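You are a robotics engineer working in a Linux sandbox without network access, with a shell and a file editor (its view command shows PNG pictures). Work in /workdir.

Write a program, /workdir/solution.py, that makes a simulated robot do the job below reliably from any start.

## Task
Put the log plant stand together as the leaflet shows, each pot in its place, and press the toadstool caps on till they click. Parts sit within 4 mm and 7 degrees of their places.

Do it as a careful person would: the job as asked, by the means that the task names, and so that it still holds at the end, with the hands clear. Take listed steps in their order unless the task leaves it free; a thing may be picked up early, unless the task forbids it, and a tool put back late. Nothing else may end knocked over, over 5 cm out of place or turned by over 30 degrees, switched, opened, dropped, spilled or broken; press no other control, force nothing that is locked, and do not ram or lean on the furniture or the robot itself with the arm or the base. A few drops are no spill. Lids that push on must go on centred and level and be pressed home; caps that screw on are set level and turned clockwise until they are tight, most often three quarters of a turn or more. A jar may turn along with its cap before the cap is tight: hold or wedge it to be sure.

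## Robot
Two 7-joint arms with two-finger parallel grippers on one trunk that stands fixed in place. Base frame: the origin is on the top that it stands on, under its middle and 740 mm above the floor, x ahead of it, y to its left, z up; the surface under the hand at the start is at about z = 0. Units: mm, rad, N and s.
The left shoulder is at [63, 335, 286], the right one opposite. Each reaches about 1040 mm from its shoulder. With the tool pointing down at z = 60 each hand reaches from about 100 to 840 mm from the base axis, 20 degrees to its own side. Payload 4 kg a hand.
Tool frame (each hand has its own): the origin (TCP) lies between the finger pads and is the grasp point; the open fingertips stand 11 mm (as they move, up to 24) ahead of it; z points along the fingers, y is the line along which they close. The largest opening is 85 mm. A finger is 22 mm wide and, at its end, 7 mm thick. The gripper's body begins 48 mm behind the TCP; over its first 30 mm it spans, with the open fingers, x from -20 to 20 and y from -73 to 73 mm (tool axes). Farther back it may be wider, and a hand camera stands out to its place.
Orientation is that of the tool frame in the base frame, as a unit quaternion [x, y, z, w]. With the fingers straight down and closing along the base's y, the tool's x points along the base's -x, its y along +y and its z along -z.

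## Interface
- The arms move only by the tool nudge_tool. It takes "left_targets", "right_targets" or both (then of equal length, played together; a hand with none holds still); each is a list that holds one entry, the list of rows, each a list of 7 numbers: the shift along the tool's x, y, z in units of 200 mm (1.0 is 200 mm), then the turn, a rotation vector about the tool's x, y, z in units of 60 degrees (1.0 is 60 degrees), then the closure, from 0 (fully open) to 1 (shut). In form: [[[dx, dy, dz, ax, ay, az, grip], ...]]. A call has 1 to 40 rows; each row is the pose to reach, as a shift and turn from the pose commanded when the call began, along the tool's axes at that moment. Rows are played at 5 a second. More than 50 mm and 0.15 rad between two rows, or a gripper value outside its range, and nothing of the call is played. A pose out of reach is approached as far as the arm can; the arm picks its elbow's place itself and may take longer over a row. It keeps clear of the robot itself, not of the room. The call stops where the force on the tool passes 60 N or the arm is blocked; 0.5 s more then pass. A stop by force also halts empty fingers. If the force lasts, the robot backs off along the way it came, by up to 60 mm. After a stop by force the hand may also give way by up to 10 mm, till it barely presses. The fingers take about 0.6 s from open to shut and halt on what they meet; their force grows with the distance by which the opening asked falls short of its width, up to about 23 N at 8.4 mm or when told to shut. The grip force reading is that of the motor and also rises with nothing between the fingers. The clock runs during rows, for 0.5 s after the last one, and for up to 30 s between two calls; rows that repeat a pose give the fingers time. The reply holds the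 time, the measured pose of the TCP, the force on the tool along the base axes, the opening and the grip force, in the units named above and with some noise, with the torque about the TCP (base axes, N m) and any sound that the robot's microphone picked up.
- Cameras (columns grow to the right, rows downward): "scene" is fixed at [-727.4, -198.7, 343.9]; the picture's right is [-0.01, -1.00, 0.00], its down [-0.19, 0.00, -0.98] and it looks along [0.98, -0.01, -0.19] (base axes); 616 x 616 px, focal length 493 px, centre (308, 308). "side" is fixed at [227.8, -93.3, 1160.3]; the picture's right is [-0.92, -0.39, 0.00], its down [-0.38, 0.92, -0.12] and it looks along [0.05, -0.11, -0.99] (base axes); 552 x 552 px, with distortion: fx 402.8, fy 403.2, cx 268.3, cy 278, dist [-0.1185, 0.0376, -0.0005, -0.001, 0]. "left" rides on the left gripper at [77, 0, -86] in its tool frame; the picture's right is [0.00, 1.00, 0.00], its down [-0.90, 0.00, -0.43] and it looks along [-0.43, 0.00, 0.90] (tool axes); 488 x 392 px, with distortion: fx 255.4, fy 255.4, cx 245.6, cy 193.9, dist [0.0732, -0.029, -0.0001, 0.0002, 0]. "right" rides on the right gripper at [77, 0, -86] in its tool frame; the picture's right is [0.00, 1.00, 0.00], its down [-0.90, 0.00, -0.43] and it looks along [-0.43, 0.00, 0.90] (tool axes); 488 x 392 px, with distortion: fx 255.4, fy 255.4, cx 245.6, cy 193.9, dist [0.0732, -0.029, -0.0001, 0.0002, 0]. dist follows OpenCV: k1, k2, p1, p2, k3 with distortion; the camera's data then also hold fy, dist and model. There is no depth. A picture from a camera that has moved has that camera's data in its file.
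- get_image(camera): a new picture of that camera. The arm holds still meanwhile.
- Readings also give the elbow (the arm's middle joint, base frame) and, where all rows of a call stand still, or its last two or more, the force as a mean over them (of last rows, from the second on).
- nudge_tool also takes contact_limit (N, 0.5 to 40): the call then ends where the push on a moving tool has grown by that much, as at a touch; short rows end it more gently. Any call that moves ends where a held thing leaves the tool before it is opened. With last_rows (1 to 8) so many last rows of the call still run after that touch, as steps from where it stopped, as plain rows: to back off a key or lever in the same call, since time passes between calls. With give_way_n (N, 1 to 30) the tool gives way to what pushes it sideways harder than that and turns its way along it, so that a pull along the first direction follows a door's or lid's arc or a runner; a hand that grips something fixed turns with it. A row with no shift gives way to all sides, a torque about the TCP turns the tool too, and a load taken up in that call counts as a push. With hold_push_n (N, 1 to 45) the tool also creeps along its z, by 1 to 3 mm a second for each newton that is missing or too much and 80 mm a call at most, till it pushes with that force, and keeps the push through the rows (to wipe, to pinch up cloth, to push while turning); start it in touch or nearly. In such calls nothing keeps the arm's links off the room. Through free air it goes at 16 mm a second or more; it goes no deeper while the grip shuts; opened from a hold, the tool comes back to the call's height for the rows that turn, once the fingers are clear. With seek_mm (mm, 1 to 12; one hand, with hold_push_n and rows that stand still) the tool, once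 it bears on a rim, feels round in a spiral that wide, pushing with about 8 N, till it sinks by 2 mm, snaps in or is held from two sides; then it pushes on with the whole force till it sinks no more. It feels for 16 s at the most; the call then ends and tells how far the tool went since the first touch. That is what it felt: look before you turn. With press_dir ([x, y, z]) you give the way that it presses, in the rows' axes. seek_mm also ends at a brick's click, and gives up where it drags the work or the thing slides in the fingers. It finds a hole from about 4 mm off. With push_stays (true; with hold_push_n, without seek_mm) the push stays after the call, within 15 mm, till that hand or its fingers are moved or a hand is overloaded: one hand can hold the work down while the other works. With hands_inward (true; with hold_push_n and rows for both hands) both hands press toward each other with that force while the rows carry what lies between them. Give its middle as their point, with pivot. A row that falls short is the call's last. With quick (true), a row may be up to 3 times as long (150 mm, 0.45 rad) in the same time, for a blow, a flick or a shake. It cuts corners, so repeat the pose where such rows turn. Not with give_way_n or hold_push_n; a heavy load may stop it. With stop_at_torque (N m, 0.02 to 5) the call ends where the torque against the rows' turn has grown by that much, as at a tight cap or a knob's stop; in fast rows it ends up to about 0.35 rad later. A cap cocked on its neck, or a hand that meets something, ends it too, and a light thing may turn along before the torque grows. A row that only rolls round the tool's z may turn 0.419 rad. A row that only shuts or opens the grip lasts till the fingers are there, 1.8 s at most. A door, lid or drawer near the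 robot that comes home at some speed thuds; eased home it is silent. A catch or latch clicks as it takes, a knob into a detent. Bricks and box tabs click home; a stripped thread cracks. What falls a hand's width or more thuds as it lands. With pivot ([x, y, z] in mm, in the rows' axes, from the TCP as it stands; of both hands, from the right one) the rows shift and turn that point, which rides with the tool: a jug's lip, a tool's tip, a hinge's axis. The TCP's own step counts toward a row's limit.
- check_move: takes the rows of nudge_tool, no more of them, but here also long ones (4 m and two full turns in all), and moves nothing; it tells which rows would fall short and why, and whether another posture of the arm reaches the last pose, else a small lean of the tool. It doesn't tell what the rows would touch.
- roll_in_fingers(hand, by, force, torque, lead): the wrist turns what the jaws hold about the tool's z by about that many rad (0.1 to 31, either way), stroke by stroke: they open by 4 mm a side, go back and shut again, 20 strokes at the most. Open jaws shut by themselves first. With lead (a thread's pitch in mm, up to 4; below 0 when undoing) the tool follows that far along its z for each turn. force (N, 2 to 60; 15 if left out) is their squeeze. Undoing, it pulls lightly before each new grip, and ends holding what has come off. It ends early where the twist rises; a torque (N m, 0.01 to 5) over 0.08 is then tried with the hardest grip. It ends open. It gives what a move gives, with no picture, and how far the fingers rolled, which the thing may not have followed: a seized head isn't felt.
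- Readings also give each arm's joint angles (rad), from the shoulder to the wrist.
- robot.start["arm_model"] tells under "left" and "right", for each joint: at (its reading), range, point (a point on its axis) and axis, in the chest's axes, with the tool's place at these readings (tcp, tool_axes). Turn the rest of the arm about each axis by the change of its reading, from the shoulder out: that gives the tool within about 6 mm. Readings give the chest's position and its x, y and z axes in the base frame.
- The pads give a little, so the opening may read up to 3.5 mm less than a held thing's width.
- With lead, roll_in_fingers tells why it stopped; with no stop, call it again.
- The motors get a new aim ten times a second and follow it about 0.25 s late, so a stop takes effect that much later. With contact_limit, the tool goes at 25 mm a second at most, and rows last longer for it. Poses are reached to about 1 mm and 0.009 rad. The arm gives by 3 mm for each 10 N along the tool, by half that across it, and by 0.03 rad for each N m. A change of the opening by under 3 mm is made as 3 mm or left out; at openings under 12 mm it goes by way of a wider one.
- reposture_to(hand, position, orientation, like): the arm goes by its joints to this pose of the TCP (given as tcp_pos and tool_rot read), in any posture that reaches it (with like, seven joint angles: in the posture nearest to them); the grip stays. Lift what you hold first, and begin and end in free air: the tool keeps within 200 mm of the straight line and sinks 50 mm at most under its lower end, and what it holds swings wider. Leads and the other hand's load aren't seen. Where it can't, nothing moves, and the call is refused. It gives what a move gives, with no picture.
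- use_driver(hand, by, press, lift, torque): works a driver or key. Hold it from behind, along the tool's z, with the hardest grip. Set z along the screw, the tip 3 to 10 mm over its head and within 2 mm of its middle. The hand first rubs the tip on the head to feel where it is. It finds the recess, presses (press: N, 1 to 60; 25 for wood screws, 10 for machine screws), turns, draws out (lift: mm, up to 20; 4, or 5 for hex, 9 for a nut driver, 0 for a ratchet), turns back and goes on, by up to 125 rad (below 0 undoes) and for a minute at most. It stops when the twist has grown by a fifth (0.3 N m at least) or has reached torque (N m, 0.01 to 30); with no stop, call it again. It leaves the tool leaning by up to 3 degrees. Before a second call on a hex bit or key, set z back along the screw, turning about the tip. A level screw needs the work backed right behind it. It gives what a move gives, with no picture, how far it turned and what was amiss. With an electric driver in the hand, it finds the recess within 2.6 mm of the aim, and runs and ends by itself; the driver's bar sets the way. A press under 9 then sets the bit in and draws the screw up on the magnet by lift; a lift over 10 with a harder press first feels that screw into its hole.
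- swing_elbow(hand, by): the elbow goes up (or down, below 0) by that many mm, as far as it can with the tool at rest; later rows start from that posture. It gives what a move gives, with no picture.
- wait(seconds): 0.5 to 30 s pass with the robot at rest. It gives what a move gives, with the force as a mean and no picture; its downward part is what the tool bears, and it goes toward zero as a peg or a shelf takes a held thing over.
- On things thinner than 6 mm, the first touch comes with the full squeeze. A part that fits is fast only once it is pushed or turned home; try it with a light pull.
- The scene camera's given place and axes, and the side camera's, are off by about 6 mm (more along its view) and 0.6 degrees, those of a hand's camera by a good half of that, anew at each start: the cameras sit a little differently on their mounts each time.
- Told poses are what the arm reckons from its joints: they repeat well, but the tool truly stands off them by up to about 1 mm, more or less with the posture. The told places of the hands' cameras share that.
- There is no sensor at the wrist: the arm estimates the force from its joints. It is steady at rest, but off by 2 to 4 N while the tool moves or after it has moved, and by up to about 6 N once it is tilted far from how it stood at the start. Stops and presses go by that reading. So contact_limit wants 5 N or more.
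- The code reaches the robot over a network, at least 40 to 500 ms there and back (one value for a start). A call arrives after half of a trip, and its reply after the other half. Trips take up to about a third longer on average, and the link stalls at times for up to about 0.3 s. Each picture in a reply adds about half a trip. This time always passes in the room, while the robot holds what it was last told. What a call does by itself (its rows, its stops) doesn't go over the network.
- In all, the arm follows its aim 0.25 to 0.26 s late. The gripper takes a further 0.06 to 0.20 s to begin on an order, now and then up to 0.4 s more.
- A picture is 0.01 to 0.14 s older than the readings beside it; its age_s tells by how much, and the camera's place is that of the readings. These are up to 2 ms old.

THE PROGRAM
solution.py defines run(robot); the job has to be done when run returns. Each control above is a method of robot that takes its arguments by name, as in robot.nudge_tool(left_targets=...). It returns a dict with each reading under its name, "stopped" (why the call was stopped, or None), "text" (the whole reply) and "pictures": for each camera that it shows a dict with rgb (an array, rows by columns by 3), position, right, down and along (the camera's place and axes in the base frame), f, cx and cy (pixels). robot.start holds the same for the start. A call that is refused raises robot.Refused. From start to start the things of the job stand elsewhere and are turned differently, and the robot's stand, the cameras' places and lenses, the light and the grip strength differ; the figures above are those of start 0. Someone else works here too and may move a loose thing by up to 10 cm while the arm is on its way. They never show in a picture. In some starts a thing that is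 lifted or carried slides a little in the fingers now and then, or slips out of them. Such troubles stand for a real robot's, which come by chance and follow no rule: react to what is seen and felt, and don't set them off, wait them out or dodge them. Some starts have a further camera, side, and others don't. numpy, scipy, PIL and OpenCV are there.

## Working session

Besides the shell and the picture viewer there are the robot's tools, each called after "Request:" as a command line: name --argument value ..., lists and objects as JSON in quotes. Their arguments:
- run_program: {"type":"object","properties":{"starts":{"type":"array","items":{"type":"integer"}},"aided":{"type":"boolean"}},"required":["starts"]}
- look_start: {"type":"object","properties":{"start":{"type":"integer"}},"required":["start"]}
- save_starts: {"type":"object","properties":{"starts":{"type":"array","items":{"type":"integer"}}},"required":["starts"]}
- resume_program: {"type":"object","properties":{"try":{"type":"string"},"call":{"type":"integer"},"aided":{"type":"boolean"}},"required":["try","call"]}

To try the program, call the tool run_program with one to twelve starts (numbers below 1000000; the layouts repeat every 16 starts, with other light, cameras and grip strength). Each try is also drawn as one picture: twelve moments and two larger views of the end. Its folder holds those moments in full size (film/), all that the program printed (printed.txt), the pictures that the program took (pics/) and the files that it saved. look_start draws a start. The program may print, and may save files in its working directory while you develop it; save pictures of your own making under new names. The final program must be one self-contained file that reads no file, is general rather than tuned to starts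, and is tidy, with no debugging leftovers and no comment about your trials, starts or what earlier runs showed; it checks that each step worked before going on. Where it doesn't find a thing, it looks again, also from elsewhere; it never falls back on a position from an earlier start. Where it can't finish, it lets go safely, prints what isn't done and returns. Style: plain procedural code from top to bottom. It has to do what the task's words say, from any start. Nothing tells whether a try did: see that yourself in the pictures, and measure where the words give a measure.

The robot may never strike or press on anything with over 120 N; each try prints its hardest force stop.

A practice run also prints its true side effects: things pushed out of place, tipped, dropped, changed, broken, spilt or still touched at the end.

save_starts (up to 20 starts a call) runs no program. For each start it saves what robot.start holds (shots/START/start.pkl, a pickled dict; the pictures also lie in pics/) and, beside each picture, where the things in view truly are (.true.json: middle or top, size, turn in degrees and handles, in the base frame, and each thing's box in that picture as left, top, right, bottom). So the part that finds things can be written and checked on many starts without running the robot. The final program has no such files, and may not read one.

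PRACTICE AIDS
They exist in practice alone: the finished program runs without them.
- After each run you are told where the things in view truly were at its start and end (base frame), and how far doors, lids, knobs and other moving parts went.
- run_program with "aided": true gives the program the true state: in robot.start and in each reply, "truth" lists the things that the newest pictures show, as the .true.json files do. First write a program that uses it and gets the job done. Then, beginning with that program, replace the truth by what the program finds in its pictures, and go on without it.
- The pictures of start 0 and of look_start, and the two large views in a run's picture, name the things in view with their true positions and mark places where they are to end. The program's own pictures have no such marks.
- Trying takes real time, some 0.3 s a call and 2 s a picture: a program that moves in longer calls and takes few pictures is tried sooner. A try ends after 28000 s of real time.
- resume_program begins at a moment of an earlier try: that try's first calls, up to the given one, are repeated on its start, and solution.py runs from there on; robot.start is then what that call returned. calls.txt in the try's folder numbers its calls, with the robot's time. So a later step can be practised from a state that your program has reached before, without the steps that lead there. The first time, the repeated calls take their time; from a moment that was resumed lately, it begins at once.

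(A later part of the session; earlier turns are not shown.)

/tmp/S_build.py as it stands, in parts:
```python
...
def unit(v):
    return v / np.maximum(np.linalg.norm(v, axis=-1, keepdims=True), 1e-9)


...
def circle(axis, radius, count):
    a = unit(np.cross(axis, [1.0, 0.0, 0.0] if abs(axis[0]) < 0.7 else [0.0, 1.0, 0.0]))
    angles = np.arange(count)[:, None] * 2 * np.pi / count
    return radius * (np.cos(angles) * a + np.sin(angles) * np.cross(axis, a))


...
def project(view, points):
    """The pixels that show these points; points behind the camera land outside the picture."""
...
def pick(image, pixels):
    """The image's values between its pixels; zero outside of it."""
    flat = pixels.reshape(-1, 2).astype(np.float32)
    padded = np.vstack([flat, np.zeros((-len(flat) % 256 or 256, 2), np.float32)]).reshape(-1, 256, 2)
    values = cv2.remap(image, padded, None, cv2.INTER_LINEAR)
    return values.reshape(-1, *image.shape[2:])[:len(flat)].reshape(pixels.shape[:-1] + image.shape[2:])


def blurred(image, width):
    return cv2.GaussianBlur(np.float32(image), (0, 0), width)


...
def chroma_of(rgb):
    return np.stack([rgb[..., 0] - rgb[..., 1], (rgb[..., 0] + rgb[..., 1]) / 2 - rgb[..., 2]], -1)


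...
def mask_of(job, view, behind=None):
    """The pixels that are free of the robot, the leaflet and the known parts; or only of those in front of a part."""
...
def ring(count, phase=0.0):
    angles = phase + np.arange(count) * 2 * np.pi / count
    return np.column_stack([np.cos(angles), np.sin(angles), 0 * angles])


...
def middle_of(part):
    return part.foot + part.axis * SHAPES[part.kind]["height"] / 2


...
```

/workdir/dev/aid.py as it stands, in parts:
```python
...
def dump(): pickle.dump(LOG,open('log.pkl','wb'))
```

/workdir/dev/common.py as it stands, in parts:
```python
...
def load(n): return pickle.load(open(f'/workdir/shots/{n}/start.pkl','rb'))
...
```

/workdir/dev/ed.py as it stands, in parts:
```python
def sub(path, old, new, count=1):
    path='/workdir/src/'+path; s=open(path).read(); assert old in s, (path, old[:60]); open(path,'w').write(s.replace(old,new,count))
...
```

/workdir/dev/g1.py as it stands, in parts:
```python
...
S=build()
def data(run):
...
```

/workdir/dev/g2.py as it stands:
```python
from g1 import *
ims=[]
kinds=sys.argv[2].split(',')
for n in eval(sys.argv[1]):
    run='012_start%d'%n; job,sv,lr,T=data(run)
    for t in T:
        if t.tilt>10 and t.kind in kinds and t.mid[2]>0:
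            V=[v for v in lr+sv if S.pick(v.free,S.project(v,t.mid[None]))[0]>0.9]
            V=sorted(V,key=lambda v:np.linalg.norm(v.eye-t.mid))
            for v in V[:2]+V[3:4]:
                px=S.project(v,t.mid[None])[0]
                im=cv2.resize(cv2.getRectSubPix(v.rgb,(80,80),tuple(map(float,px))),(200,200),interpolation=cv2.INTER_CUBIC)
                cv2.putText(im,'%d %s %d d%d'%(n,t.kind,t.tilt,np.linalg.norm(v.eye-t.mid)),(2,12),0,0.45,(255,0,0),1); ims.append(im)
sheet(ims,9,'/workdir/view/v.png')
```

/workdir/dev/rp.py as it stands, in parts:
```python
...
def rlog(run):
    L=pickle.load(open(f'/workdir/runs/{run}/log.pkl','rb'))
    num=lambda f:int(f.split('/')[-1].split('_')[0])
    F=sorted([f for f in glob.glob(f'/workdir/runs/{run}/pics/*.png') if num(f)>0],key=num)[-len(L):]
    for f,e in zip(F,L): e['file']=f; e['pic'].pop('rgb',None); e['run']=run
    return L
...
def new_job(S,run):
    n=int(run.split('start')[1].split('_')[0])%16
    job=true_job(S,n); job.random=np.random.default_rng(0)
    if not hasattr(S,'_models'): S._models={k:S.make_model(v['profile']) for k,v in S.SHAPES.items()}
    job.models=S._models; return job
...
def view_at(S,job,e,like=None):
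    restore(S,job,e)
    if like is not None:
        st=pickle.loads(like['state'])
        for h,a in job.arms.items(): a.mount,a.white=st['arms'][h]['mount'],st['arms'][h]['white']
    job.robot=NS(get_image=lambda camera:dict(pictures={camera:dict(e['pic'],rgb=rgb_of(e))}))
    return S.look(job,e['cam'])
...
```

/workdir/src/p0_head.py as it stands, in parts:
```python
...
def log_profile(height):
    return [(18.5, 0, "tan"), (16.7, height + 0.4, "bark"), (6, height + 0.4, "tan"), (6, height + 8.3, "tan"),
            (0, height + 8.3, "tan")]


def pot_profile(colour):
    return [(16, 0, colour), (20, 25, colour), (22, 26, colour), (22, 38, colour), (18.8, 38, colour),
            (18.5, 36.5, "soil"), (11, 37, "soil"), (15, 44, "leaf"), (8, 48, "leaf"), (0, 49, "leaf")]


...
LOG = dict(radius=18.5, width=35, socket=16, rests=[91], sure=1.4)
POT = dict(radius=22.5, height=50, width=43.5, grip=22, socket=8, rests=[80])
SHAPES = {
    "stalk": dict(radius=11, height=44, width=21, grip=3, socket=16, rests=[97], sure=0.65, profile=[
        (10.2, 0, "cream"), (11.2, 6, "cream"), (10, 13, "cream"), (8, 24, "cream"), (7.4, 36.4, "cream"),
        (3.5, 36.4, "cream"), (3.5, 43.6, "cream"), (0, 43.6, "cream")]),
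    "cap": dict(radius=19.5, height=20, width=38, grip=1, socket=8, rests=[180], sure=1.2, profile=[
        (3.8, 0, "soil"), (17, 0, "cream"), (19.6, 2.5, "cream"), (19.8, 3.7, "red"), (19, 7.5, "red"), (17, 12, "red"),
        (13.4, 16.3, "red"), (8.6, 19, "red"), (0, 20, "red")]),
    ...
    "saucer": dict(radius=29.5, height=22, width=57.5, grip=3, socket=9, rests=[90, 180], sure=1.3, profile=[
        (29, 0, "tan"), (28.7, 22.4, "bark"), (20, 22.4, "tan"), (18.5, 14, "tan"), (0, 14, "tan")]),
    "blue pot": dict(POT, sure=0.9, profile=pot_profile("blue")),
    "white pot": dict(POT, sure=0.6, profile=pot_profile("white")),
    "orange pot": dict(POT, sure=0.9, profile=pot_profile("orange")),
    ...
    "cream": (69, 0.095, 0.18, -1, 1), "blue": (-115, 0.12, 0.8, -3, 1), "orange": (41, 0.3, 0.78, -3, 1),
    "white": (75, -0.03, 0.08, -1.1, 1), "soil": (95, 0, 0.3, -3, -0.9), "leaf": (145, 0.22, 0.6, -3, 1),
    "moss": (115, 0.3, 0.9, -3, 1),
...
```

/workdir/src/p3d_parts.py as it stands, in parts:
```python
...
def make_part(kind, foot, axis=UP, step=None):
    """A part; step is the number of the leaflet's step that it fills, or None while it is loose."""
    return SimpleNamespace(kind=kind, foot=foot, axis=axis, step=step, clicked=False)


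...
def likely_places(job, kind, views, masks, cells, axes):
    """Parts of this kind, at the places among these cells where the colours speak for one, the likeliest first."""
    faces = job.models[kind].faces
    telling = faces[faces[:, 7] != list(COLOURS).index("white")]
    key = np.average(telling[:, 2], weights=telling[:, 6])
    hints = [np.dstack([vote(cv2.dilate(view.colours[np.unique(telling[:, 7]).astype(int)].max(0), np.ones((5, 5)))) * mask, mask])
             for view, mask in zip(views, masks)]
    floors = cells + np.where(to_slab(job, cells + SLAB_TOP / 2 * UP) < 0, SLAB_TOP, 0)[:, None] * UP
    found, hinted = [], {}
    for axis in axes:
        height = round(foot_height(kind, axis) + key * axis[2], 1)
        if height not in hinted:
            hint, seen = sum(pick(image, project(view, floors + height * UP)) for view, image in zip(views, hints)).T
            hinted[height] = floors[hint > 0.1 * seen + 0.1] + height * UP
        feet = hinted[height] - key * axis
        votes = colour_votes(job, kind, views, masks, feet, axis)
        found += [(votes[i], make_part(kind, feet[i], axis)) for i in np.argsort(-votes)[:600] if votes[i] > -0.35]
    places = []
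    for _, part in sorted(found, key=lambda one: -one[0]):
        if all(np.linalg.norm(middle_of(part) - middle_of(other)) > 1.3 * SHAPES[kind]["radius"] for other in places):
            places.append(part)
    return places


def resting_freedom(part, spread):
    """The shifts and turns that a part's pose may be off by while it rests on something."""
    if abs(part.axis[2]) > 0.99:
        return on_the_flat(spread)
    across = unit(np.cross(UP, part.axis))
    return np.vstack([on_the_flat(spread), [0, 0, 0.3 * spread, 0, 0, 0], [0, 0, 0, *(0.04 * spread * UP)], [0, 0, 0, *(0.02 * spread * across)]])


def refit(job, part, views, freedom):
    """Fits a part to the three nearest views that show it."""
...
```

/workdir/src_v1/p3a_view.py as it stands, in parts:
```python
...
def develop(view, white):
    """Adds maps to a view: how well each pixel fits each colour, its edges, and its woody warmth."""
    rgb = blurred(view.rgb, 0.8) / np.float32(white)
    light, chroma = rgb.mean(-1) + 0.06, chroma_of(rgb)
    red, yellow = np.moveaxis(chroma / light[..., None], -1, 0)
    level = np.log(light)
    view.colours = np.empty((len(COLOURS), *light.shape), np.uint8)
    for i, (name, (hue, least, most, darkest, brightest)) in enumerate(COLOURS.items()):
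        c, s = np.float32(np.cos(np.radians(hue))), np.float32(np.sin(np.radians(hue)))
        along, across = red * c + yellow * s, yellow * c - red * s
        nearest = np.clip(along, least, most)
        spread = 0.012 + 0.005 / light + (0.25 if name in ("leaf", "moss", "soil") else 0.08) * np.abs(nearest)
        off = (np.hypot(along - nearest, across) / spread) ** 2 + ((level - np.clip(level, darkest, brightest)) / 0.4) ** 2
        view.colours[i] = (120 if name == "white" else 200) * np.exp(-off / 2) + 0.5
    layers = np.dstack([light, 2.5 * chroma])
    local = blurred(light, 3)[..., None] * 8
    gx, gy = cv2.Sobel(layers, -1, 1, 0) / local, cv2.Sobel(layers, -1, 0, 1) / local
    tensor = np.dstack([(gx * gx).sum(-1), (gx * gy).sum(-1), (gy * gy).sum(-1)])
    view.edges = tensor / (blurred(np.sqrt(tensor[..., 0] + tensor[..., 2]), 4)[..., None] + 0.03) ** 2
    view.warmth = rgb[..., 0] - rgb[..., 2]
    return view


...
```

View /workdir/view/v.png

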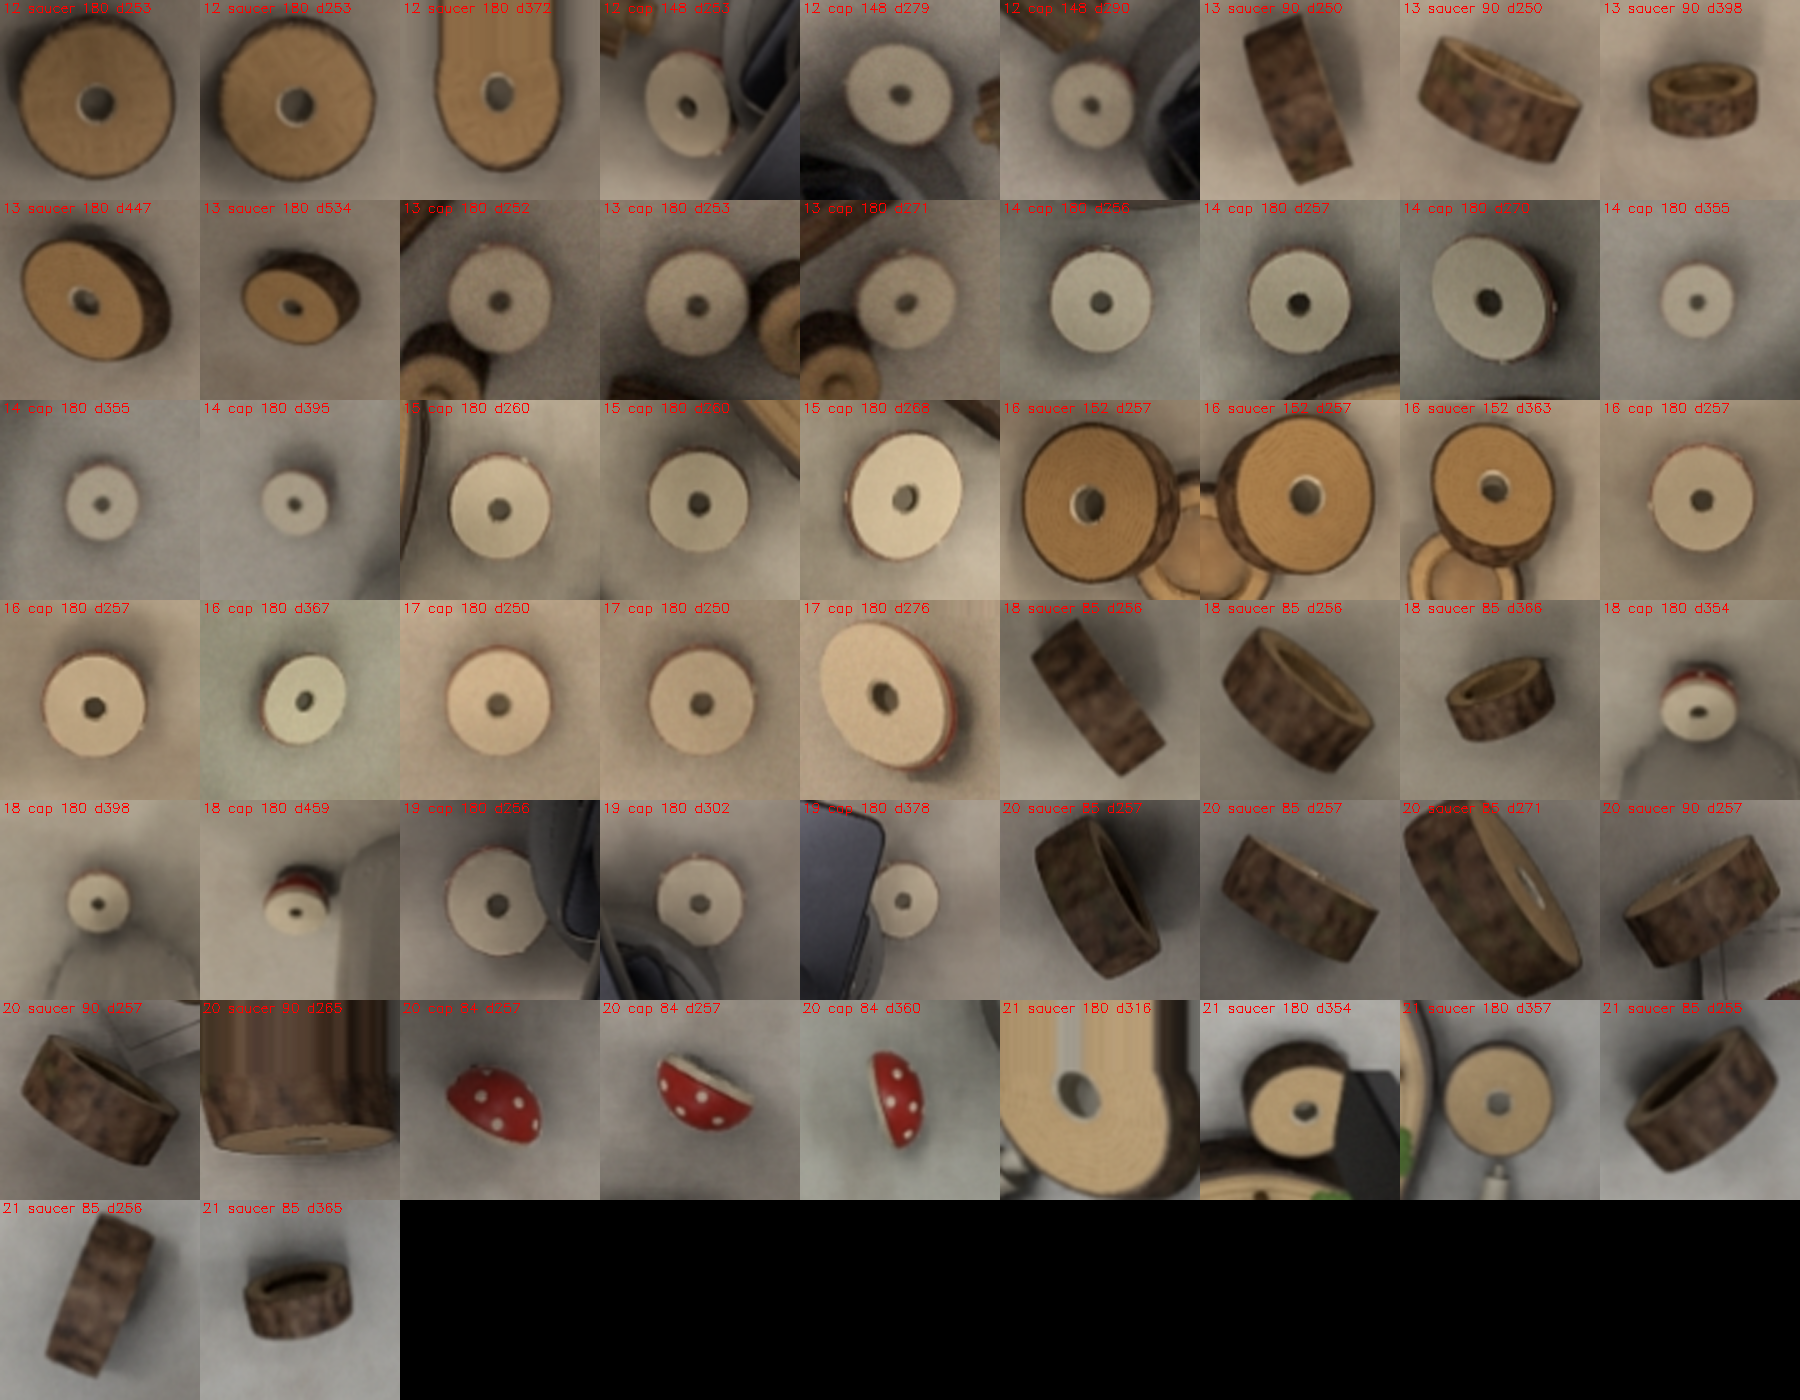

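```bash
cd /workdir/dev; cat ed.py; python g2.py "range(12,22)" "stalk,short log,medium log,tall log,white pot"
```

```text
def sub(path, old, new, count=1):
    path='/workdir/src/'+path; s=open(path).read(); assert old in s, (path, old[:60]); open(path,'w').write(s.replace(old,new,count))
def cut(path, start, end, new):
    path='/workdir/src/'+path; s=open(path).read(); a=s.index(start); b=s.index(end,a) if end else len(s); open(path,'w').write(s[:a]+new+s[b:])
```

View /workdir/view/v.png

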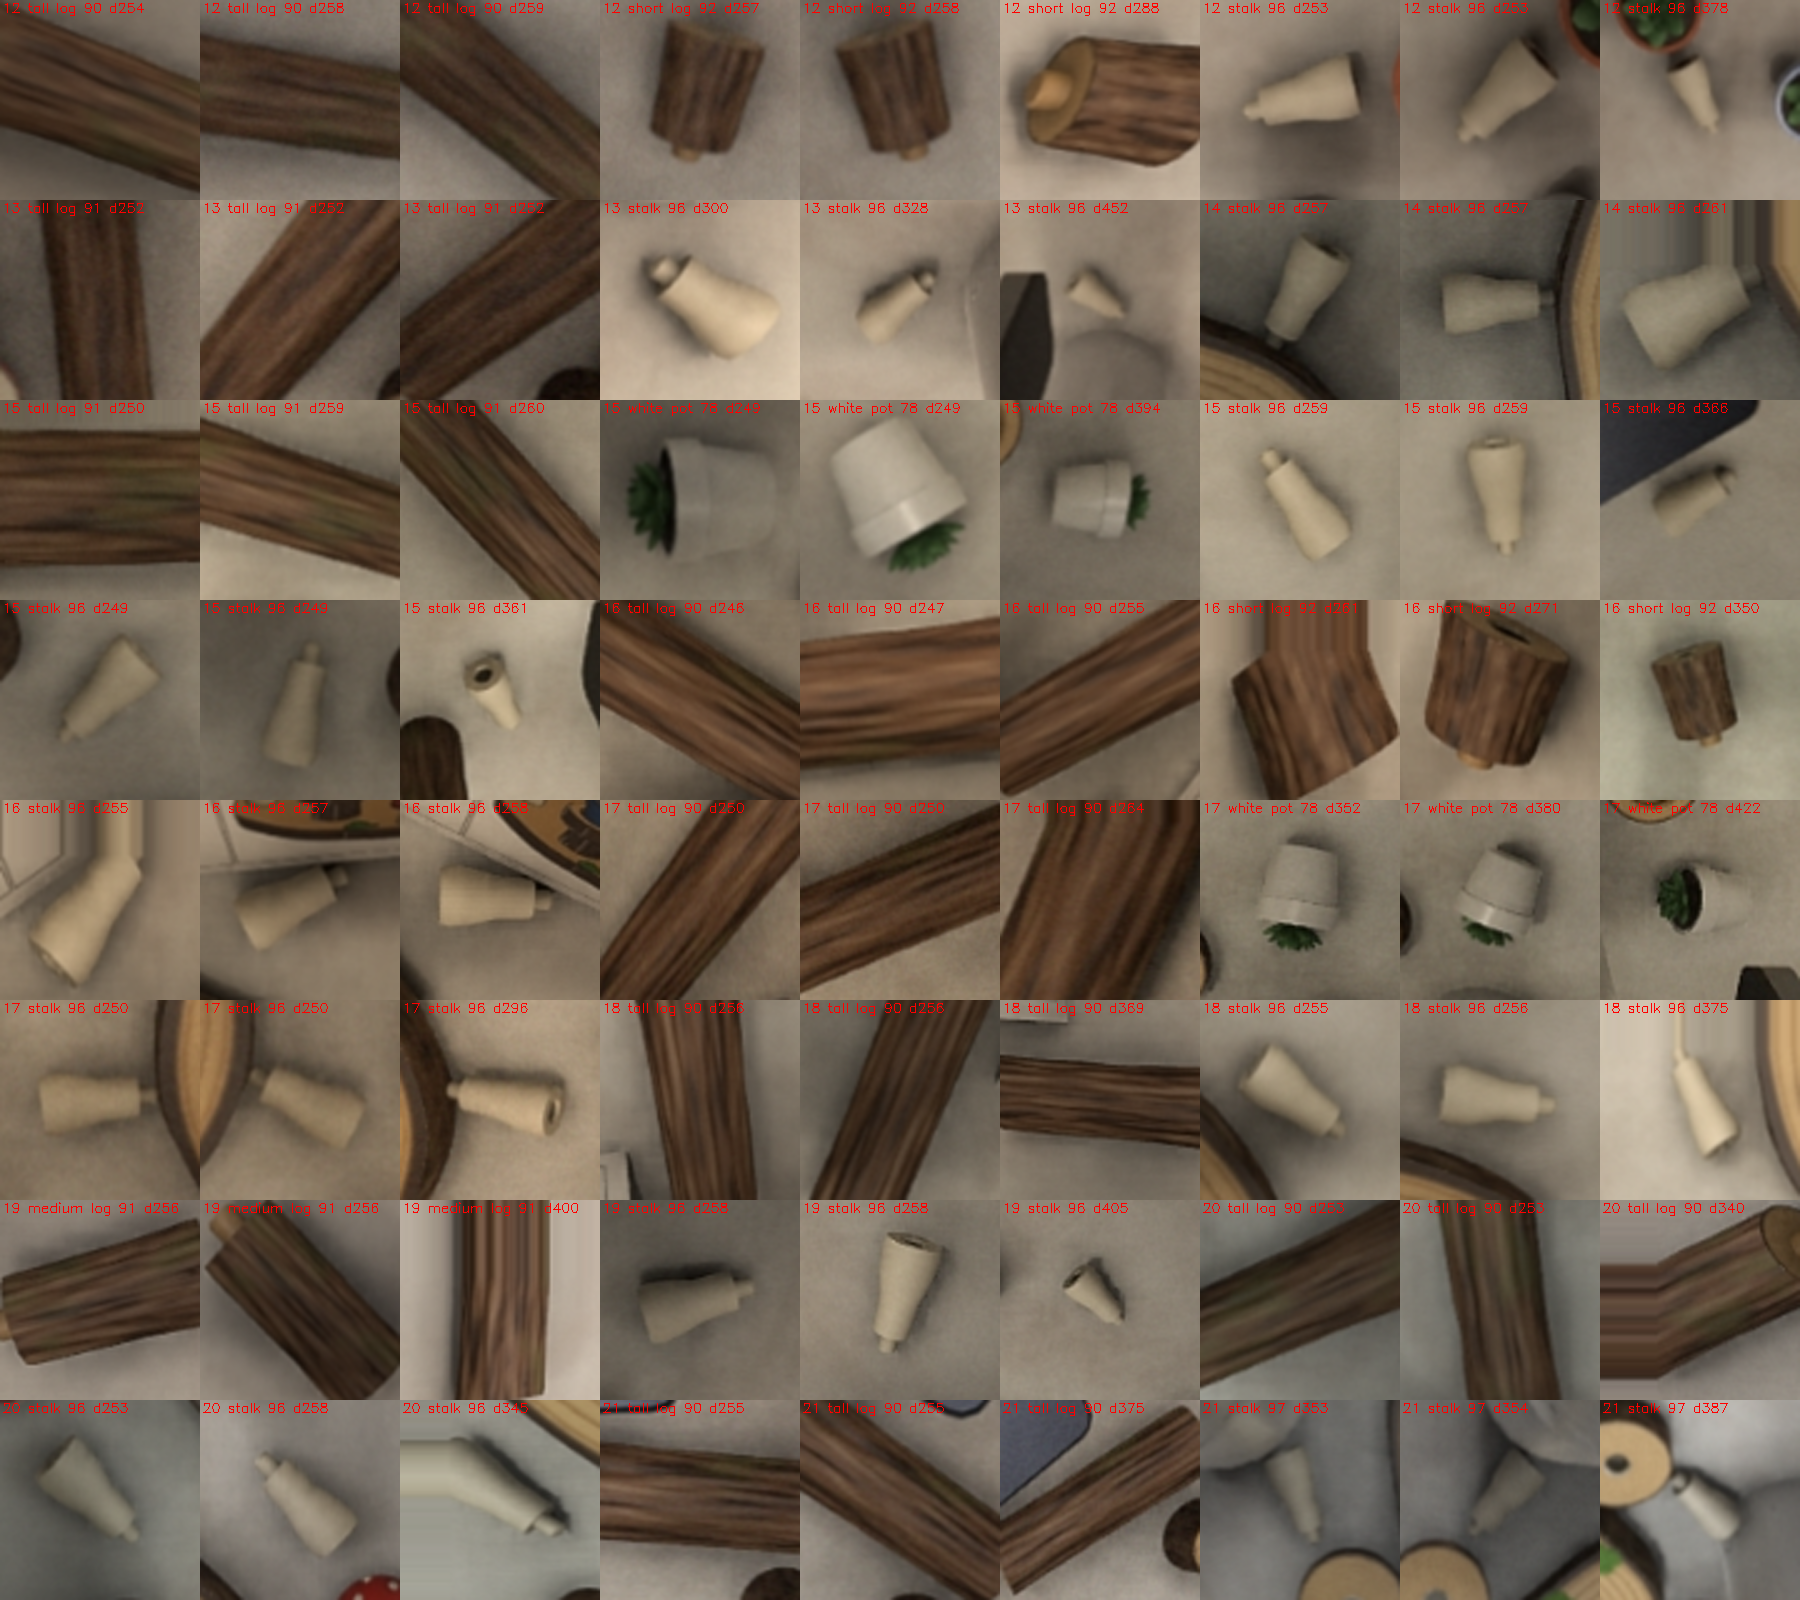

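```bash
cd /workdir/dev; cp -r ../src ../src_v2; python - <<'EOF'
from ed import *
sub('p0_head.py','''    return [(18.5, 0, "tan"), (16.7, height + 0.4, "bark"), (6, height + 0.4, "tan"), (6, height + 8.3, "tan"),
            (0, height + 8.3, "tan")]''','''    return [(6.5, 0, "grey"), (18.5, 0, "tan"), (16.7, height + 0.4, "bark"), (6, height + 0.4, "tan"),
            (6, height + 8.3, "tan"), (0, height + 8.3, "tan")]''')
sub('p0_head.py','(3.8, 0, "soil"), (17, 0, "cream")','(3.8, 0, "grey"), (17, 0, "cream")')
sub('p0_head.py','        (29, 0, "tan"), (28.7','        (6.5, 0, "grey"), (29, 0, "tan"), (28.7')
sub('p0_head.py','pot_profile("white")','pot_profile("grey")')
sub('p0_head.py','    "white": (75,','    "grey": (75,')
sub('p0_head.py','rests=[180], sure=1.2','rests=[90, 180], sure=1.2')
sub('p0_head.py','rests=[80]','rests=[78]')
sub('p3a_view.py','name == "white"','name == "grey"')
sub('p3d_parts.py','index("white")','index("grey")')
EOF
cat > g3.py <<'EOF'
from g1 import *
out=[]
for n in eval(sys.argv[1]):
    run='012_start%d'%n; job,sv,lr,T=data(run); print('=====',run)
    job.parts=[S.make_part(t.kind,t.mid*[1,1,0]) for t in T if t.tilt<10 and t.mid[2]>0]
    for t in T:
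        if t.tilt>10 and t.mid[2]>0:
            a=np.radians(t.tilt); fits=[]
            for ax in np.sin(a)*S.ring(1 if t.tilt>175 else 16)+np.cos(a)*S.UP:
                p=S.make_part(t.kind,t.mid-ax*S.SHAPES[t.kind]['height']/2,ax); fits.append(S.refit(job,p,sv+lr,S.resting_freedom(p,3)))
            p=max(fits,key=lambda f:f.merit); out.append((n,p))
            ax=-p.axis if t.tilt>140 else p.axis*[-1,-1,1]; fl=S.make_part(t.kind,S.middle_of(p)-ax*S.SHAPES[t.kind]['height']/2,ax)
            s='%-10s %3d %s'%(t.kind,t.tilt,t.mid)
            for V in (sv[:8],sv+lr):
                f=S.refit(job,p,V,S.resting_freedom(p,3)); g=S.refit(job,fl,V,S.resting_freedom(fl,4))
                s+=' | e%.2f c%5.2f m%5.2f s%.1f flip %5.2f'%(f.edges,f.colours,f.merit,f.seen,g.merit)
            print(s,(S.middle_of(p)-t.mid).round())
pickle.dump(out,open('/tmp/fallen_%s.pkl'%sys.argv[2],'wb'))
EOF
(python g3.py "range(12,17)" a > /tmp/a.txt &  python g3.py "range(17,22)" b > /tmp/b.txt; wait); cat /tmp/a.txt /tmp/b.txt
```

```text
===== 012_start12
tall log    90 [  49. -122.   17.] | e1.07 c 0.33 m 1.40 s2.4 flip  0.99 | e1.35 c 0.48 m 1.83 s3.0 flip  1.14 [ 1. -0. -1.]
saucer     180 [ 722. -405.   11.] | e1.48 c 0.86 m 2.34 s1.8 flip  1.67 | e1.35 c 0.85 m 2.20 s3.0 flip  1.55 [ 1. -0.  0.]
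short log   92 [189.  47.  17.] | e0.92 c 0.43 m 1.35 s2.8 flip  1.10 | e0.88 c 0.44 m 1.33 s3.0 flip  0.89 [ 1. -0.  0.]
stalk       96 [ 487. -251.   10.] | e0.66 c 0.29 m 0.95 s3.0 flip  0.54 | e0.81 c 0.71 m 1.52 s3.0 flip  0.85 [ 0.  0. -0.]
cap        148 [ 51. -35.  12.] | e0.94 c 0.28 m 1.22 s1.9 flip -0.03 | e0.82 c 0.66 m 1.48 s2.6 flip -0.21 [ 0.  0. -0.]
===== 012_start13
tall log    91 [ 63. 126.  17.] | e1.16 c 0.33 m 1.49 s3.0 flip  1.18 | e1.24 c 0.47 m 1.72 s3.0 flip  1.01 [ 0.  1. -0.]
saucer      90 [ 218. -404.   28.] | e0.99 c 0.63 m 1.63 s3.0 flip  1.64 | e1.17 c 0.46 m 1.64 s3.0 flip  1.56 [-0.  0. -0.]
saucer     180 [ 782. -245.   11.] | e1.51 c 0.83 m 2.34 s1.0 flip  1.73 | e1.43 c 0.78 m 2.21 s2.0 flip  1.68 [-0.  0.  0.]
stalk       96 [ 125. -286.   10.] | e0.45 c 0.35 m 0.80 s3.0 flip  0.47 | e0.53 c 0.28 m 0.81 s3.0 flip  0.49 [-0.  1.  0.]
cap        180 [ 96. 183.  10.] | e0.77 c-0.55 m 0.22 s2.2 flip -0.30 | e0.76 c 0.01 m 0.77 s2.8 flip -0.40 [-1. -0.  0.]
===== 012_start14
stalk       96 [397. -72.  10.] | e0.54 c 0.10 m 0.63 s3.0 flip  0.17 | e0.81 c 0.74 m 1.54 s3.0 flip  0.80 [-0.  1. -0.]
cap        180 [329.   8.  10.] | e0.87 c-0.48 m 0.39 s3.0 flip -0.30 | e1.05 c 0.20 m 1.25 s3.0 flip  0.08 [-0.  1.  0.]
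cap        180 [  72. -215.   10.] | e0.79 c-0.50 m 0.29 s3.0 flip -0.38 | e0.99 c-0.39 m 0.60 s3.0 flip -0.12 [-1.  1.  0.]
===== 012_start15
tall log    91 [256. -31.  17.] | e1.12 c 0.39 m 1.51 s2.8 flip  1.31 | e1.63 c 0.42 m 2.05 s3.0 flip  1.66 [ 0. -1. -0.]
white pot   78 [ 161. -446.   21.] | e0.52 c 0.16 m 0.68 s2.6 flip -0.19 | e0.64 c 0.16 m 0.81 s3.0 flip -0.30 [ 0. -0.  0.]
stalk       96 [  -9. -139.   10.] | e0.38 c 0.23 m 0.60 s3.0 flip  0.32 | e0.64 c 0.28 m 0.92 s3.0 flip  0.31 [ 0.  1. -0.]
stalk       96 [82. 68. 10.] | e0.53 c 0.42 m 0.94 s3.0 flip  0.45 | e0.60 c 0.79 m 1.39 s3.0 flip  0.77 [ 1.  0. -0.]
cap        180 [ 249. -109.   10.] | e0.81 c-0.41 m 0.40 s2.9 flip -0.41 | e0.97 c 0.30 m 1.27 s3.0 flip -0.28 [0. 1. 0.]
===== 012_start16
tall log    90 [436. -57.  17.] | e1.02 c 0.65 m 1.67 s2.9 flip  1.42 | e1.46 c 0.60 m 2.06 s3.0 flip  1.69 [-1.  1.  0.]
saucer     152 [ 305. -483.   23.] | e1.63 c 0.85 m 2.48 s0.8 flip  1.97 | e1.43 c 0.88 m 2.31 s3.0 flip  1.71 [1. 2. 1.]
short log   92 [ 63. 194.  17.] | e1.09 c 0.63 m 1.72 s3.0 flip  1.27 | e1.11 c 0.61 m 1.73 s2.8 flip  1.26 [-2. -0.  1.]
stalk       96 [508. -68.  10.] | e0.57 c 0.48 m 1.05 s3.0 flip  0.79 | e0.72 c 0.85 m 1.58 s2.9 flip  0.95 [-1.  1.  0.]
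cap        180 [181. 169.  10.] | e0.91 c-0.51 m 0.40 s3.0 flip -0.26 | e1.00 c 0.30 m 1.30 s3.0 flip -0.10 [-2. -1.  0.]
===== 012_start17
tall log    90 [115. -71.  17.] | e1.28 c 0.66 m 1.94 s2.9 flip  1.61 | e1.61 c 0.59 m 2.21 s3.0 flip  1.79 [-0. -0.  0.]
white pot   78 [ 143. -409.   21.] | e0.59 c 0.16 m 0.75 s3.0 flip -0.20 | e0.49 c 0.11 m 0.61 s3.0 flip -0.13 [-0.  1. -0.]
stalk       96 [243. -96.  10.] | e0.50 c 0.31 m 0.81 s3.0 flip  0.46 | e0.64 c 0.70 m 1.34 s3.0 flip  0.76 [-0.  0. -0.]
cap        180 [132.  62.  10.] | e0.80 c-0.40 m 0.40 s2.0 flip -0.16 | e0.87 c-0.43 m 0.44 s3.0 flip -0.14 [0. 2. 0.]
===== 012_start18
tall log    90 [219. 215.  17.] | e1.39 c 0.67 m 2.06 s2.5 flip  1.73 | e1.48 c 0.68 m 2.16 s3.0 flip  1.77 [0. 0. 0.]
saucer      85 [ 367. -401.   29.] | e0.97 c 0.68 m 1.65 s2.9 flip  1.73 | e1.22 c 0.65 m 1.87 s3.0 flip  1.87 [-0. -0. -0.]
stalk       96 [173. -87.  10.] | e0.49 c-0.20 m 0.29 s2.0 flip -0.05 | e0.64 c 0.19 m 0.83 s3.0 flip  0.30 [ 1. -0. -0.]
cap        180 [  80. -261.   10.] | e0.85 c-0.12 m 0.73 s3.0 flip -0.16 | e0.99 c-0.09 m 0.90 s2.9 flip -0.09 [-0.  1.  0.]
===== 012_start19
medium log  91 [-118.  114.   17.] | e1.25 c 0.36 m 1.61 s2.6 flip  1.26 | e1.44 c 0.58 m 2.02 s3.0 flip  1.56 [-0.  0.  1.]
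stalk       96 [ 513. -267.   10.] | e0.48 c 0.17 m 0.65 s3.0 flip  0.38 | e0.74 c 0.23 m 0.97 s3.0 flip  0.30 [ 0.  0. -0.]
cap        180 [ 38. -53.  10.] | e0.89 c-0.17 m 0.72 s1.6 flip -0.26 | e0.93 c-0.13 m 0.80 s2.7 flip -0.22 [ 1. -1.  0.]
===== 012_start20
tall log    90 [ 131. -118.   17.] | e1.26 c 0.36 m 1.61 s3.0 flip  1.32 | e1.55 c 0.46 m 2.01 s3.0 flip  1.14 [ 0. -1. -0.]
saucer      85 [ 577. -267.   29.] | e1.06 c 0.42 m 1.48 s2.0 flip  1.30 | e1.12 c 0.49 m 1.61 s3.0 flip  1.31 [-0.  0. -1.]
saucer      90 [ 560. -153.   28.] | e1.33 c 0.42 m 1.74 s1.0 flip  1.71 | e1.07 c 0.54 m 1.61 s3.0 flip  1.58 [ 0. -0.  0.]
stalk       96 [294.  33.  10.] | e0.60 c 0.12 m 0.72 s2.0 flip  0.33 | e0.66 c 0.45 m 1.11 s3.0 flip  0.49 [ 1.  0. -1.]
cap         84 [47. 89. 20.] | e1.08 c 0.39 m 1.46 s3.0 flip  0.54 | e1.20 c 0.49 m 1.69 s3.0 flip  0.52 [ 0. -0. -0.]
===== 012_start21
tall log    90 [114.  28.  17.] | e1.21 c 0.53 m 1.74 s2.6 flip  1.46 | e1.48 c 0.57 m 2.06 s3.0 flip  1.66 [-0. -1.  0.]
saucer     180 [ 190. -329.   11.] | e1.36 c 0.70 m 2.07 s3.0 flip  1.56 | e1.36 c 0.71 m 2.07 s2.4 flip  1.49 [-1.  0.  0.]
saucer      85 [ 296. -481.   29.] | e0.96 c 0.40 m 1.35 s3.0 flip  1.36 | e1.11 c 0.41 m 1.52 s3.0 flip  1.47 [-0.  1. -1.]
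stalk       97 [ 131. -326.    9.] | e0.40 c 0.51 m 0.91 s2.7 flip  0.59 | e0.53 c 0.70 m 1.23 s2.9 flip  0.75 [-0.  0. -0.]
```

```bash
cd /workdir/dev; cat > g4.py <<'EOF'
from g1 import *
F=pickle.load(open('/tmp/fallen_a.pkl','rb'))+pickle.load(open('/tmp/fallen_b.pkl','rb'))
for n in range(12,22):
    P=[p for m,p in F if m==n and p.kind in('cap','stalk') and (p.kind=='stalk' or p.axis[2]<-0.5)]
    if not P: continue
    job,sv,lr,T=data('012_start%d'%n)
    for p in P:
        if p.kind=='cap': pts=p.foot+S.circle(p.axis,11,20); bg=S.middle_of(p)*[1,1,0]+S.circle(S.UP,45,30)
        else: pts=p.foot+np.outer(np.linspace(5,25,10),p.axis)+[0,0,6]; bg=S.middle_of(p)*[1,1,0]+S.circle(S.UP,45,30)
        s=''
        for v in sorted(sv+lr,key=lambda v:np.linalg.norm(v.eye-p.foot)):
            if S.pick(v.free,S.project(v,pts)).min()<0.9 or len(s)>170: continue
            rgb=S.blurred(v.rgb,0.8)/np.float32(job.arms[v.hand].white); r=[]
            for q in (pts,bg):
                c=np.median(S.pick(rgb,S.project(v,q)),0); l=c.mean()+0.06; r.append([*(S.chroma_of(c)/l),np.log(l)])
            s+=' |%s %5.2f %5.2f %5.2f bg %5.2f %5.2f %5.2f'%(v.hand[0],*r[0],*r[1])
        print(n,'%-5s'%p.kind,s)
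EOF
python g4.py
```

```text
12 stalk  |r  0.03  0.09 -0.15 bg  0.00 -0.00 -0.17 |r  0.02  0.07  0.12 bg -0.00 -0.00 -0.07 |r  0.02  0.07  0.09 bg  0.00 -0.00 -0.11 |r  0.02  0.07  0.10 bg -0.01 -0.03 -0.08 |r -0.22  0.16 -0.54 bg  0.02  0.02 -0.50
12 cap    |r  0.03  0.09 -0.15 bg  0.04 -0.13 -0.51 |l  0.02  0.08  0.02 bg  0.02 -0.01 -0.36 |l  0.03  0.09  0.04 bg -0.01 -0.03 -0.32 |l  0.04  0.09 -0.05 bg  0.01 -0.01 -0.37 |l  0.02  0.08  0.13 bg  0.01  0.01 -0.19
13 stalk  |r  0.01  0.06  0.35 bg -0.00 -0.00  0.30 |r  0.01  0.06  0.20 bg -0.00 -0.00  0.13 |r  0.03  0.08 -0.01 bg  0.01  0.00 -0.01 |r  0.02  0.07  0.13 bg  0.00  0.00 -0.06 |r  0.03  0.08  0.08 bg -0.01 -0.01 -0.06
13 cap    |l  0.02  0.07  0.07 bg  0.01 -0.00 -0.16 |l  0.03  0.07  0.03 bg  0.14  0.15 -0.19 |l  0.02  0.06  0.16 bg  0.09  0.08 -0.15 |l  0.02  0.07  0.10 bg  0.06  0.04 -0.19 |l  0.01  0.07  0.16 bg  0.15  0.24 -0.17
14 stalk  |l  0.03  0.10 -0.08 bg  0.07  0.08 -0.30 |l  0.02  0.08 -0.01 bg  0.02  0.06 -0.19 |l  0.02  0.06  0.23 bg  0.05  0.13 -0.03 |l  0.03  0.07  0.12 bg  0.00  0.04 -0.32 |l  0.02  0.07  0.15 bg  0.02  0.07 -0.04
14 cap    |l  0.02  0.06  0.20 bg  0.01  0.04  0.00 |l  0.02  0.09  0.09 bg  0.00  0.01  0.04 |l  0.02  0.07  0.11 bg  0.02  0.04 -0.01 |l  0.02  0.07  0.04 bg  0.00  0.02 -0.23 |l  0.02  0.06  0.34 bg  0.05  0.04  0.15
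14 cap    |r  0.02  0.05  0.28 bg -0.00 -0.02  0.18 |r  0.02  0.05  0.27 bg -0.00 -0.01  0.14 |r  0.02  0.06  0.20 bg  0.00  0.00  0.06 |r  0.02  0.06  0.28 bg  0.01  0.00  0.16 |r  0.02  0.06  0.25 bg  0.00 -0.01  0.11
15 stalk  |l  0.02  0.07  0.08 bg -0.01 -0.01  0.09 |l  0.02  0.08 -0.03 bg -0.01 -0.01  0.00 |l  0.02  0.05  0.19 bg -0.01 -0.01  0.12 |r  0.02  0.05  0.31 bg -0.01 -0.02  0.23 |r  0.02  0.07  0.14 bg -0.01 -0.02  0.09
15 stalk  |r  0.03  0.09  0.05 bg  0.02  0.01 -0.06 |r  0.02  0.08  0.12 bg  0.04  0.07 -0.12 |r  0.04  0.09 -0.08 bg  0.02  0.02 -0.19 |l  0.02  0.07  0.24 bg  0.01  0.01  0.05 |l  0.02  0.07  0.24 bg  0.01  0.00  0.06
15 cap    |l  0.02  0.06  0.17 bg  0.02  0.02 -0.05 |l  0.03  0.08  0.04 bg  0.01  0.01 -0.10 |l  0.02  0.07  0.02 bg  0.03  0.02 -0.05 |l  0.02  0.06  0.28 bg  0.01  0.01  0.03 |l  0.02  0.06  0.25 bg -0.00  0.00  0.05
16 stalk  |r  0.03  0.09  0.03 bg  0.02  0.02 -0.44 |r  0.03  0.09  0.03 bg  0.01  0.01 -0.23 |r  0.03  0.08  0.05 bg  0.01  0.01 -0.18 |r  0.03  0.10 -0.08 bg  0.01  0.01 -0.25 |r  0.04  0.11 -0.19 bg  0.01  0.02 -0.36
16 cap    |r  0.02  0.08 -0.01 bg -0.00  0.01 -0.11 |r  0.02  0.08  0.00 bg  0.02  0.03 -0.18 |r  0.02  0.07  0.11 bg -0.00  0.01  0.02 |l  0.02  0.05  0.27 bg -0.01 -0.01  0.12 |l  0.02  0.06  0.18 bg -0.01 -0.01  0.07
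17 stalk  |l  0.02  0.08  0.03 bg  0.04  0.04 -0.07 |l  0.02  0.08 -0.01 bg  0.01  0.08 -0.09 |l  0.02  0.08  0.08 bg  0.03  0.05 -0.02 |l  0.02  0.05  0.26 bg -0.00 -0.00  0.15 |l  0.02  0.05  0.24 bg  0.17  0.21 -1.78
17 cap    |l  0.02  0.05  0.28 bg -0.00 -0.02  0.19 |l  0.02  0.05  0.16 bg -0.00 -0.02  0.10 |l  0.02  0.06  0.13 bg -0.01 -0.01  0.06 |l  0.02  0.05  0.29 bg -0.00 -0.02  0.16 |l  0.02  0.05  0.35 bg -0.01 -0.02  0.26
18 stalk  |r  0.02  0.07  0.08 bg -0.01 -0.01  0.05 |r  0.02  0.07  0.12 bg -0.01 -0.01 -0.02 |r  0.02  0.06  0.16 bg  0.01 -0.01  0.09 |r  0.02  0.05  0.40 bg  0.08  0.20  0.17 |r  0.02  0.05  0.31 bg -0.01 -0.01  0.18
18 cap    |r  0.02  0.07  0.08 bg -0.00 -0.00  0.03 |r  0.02  0.07  0.07 bg -0.00  0.00 -0.02 |r  0.02  0.06  0.17 bg -0.01 -0.01  0.06 |r  0.02  0.07  0.16 bg -0.00 -0.00  0.05 |r  0.01  0.06  0.13 bg -0.01 -0.01  0.04
19 stalk  |r  0.01  0.06  0.20 bg -0.00  0.00 -0.02 |r  0.03  0.07 -0.17 bg  0.00 -0.00 -0.24 |r  0.02  0.06  0.09 bg -0.00  0.00 -0.08 |r  0.01  0.07  0.12 bg  0.00 -0.00  0.03 |r  0.01  0.06  0.28 bg  0.00  0.00  0.16
19 cap    |l  0.02  0.06 -0.10 bg  0.00 -0.01 -0.28 |l  0.03  0.06  0.02 bg  0.01  0.00 -0.12 |l  0.03  0.07  0.04 bg  0.00 -0.01 -0.12 |r  0.01  0.05  0.23 bg  0.00 -0.01 -0.24
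20 stalk  |l  0.03  0.07 -0.08 bg -0.01 -0.01 -0.21 |r  0.02  0.07  0.12 bg -0.00 -0.01 -0.08 |r  0.02  0.08  0.07 bg  0.00  0.00 -0.07 |l  0.02  0.06  0.29 bg  0.03  0.01  0.00 |l  0.02  0.06  0.14 bg  0.00 -0.00 -0.05
21 stalk  |r  0.03  0.09 -0.26 bg  0.03  0.06 -0.37 |r  0.04  0.09 -0.48 bg  0.02  0.09 -0.46 |r  0.02  0.07 -0.07 bg  0.00  0.15 -0.32 |r  0.02  0.06  0.15 bg -0.00  0.16 -0.09 |l  0.02  0.07  0.05 bg  0.05  0.11 -0.23
```

```bash
cd /workdir/dev; cat > g5.py <<'EOF'
"""stalk colours, standing, on table / on slab / in hand, from runs 011"""
from g1 import *
R=[]
for run in ['011_start%d'%n for n in range(2,12)]+['010_start0','010_start1']:
    L=rlog(run); job=new_job(S,run)
    k=[i for i,e in enumerate(L) if e['tag']=='fetch'][0]
    for i,e in enumerate(L):
        if e['cam'] not in S.HANDS or not e['truth'] or (i>45 and i%3): continue
        P=[t for t in e['truth'] if t['name']=='toadstool stalk' and t['tilt']<10]
        if not P or pickle.loads(e['state'])['wall'] is None: continue
        v=view_at(S,job,e,like=L[k]); rgb=S.blurred(v.rgb,0.8)/np.float32(job.arms[v.hand].white)
        for t in P:
            c=np.array(t['centre']); p=S.make_part('stalk',c-[0,0,22]); mask=S.mask_of(job,v,p)
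            d=S.unit((v.eye-c)*[1,1,0]); pts=np.array([p.foot+z*S.UP+r*d for z,r in ((4,10),(8,10),(13,9),(18,8),(23,7))]); px=S.project(v,pts)
            if S.pick(mask,px).min()<0.9 or S.unit(v.eye-c)[2]>0.97: continue
            c3=np.median(S.pick(rgb,px),0); l=c3.mean()+0.06; R.append([*(S.chroma_of(c3)/l),np.log(l),c[2],np.linalg.norm(v.eye-c)])
R=np.array(R); np.save('/tmp/stalkcol.npy',R)
im=np.full((700,1400,3),255,np.uint8)
for k in (0,1):
    for x in np.arange(-1.5,0.6,0.5): cv2.line(im,(int(700*k+500+300*x),0),(int(700*k+500+300*x),700),(200,200,200))
    for y in np.arange(-0.05,0.31,0.05): cv2.line(im,(700*k,int(600-2000*y)),(700*k+700,int(600-2000*y)),(200,200,200) if abs(y)>1e-6 else (0,0,0))
    for r in R: cv2.circle(im,(int(700*k+500+300*r[2]),int(600-2000*r[k])),2,(255,0,0) if r[3]<25 else (0,0,255) if abs(r[3]-49)<2 else (0,160,0),-1)
cv2.imwrite('/workdir/view/v.png',im); print(len(R))
EOF
python g5.py
```

```text
501
```

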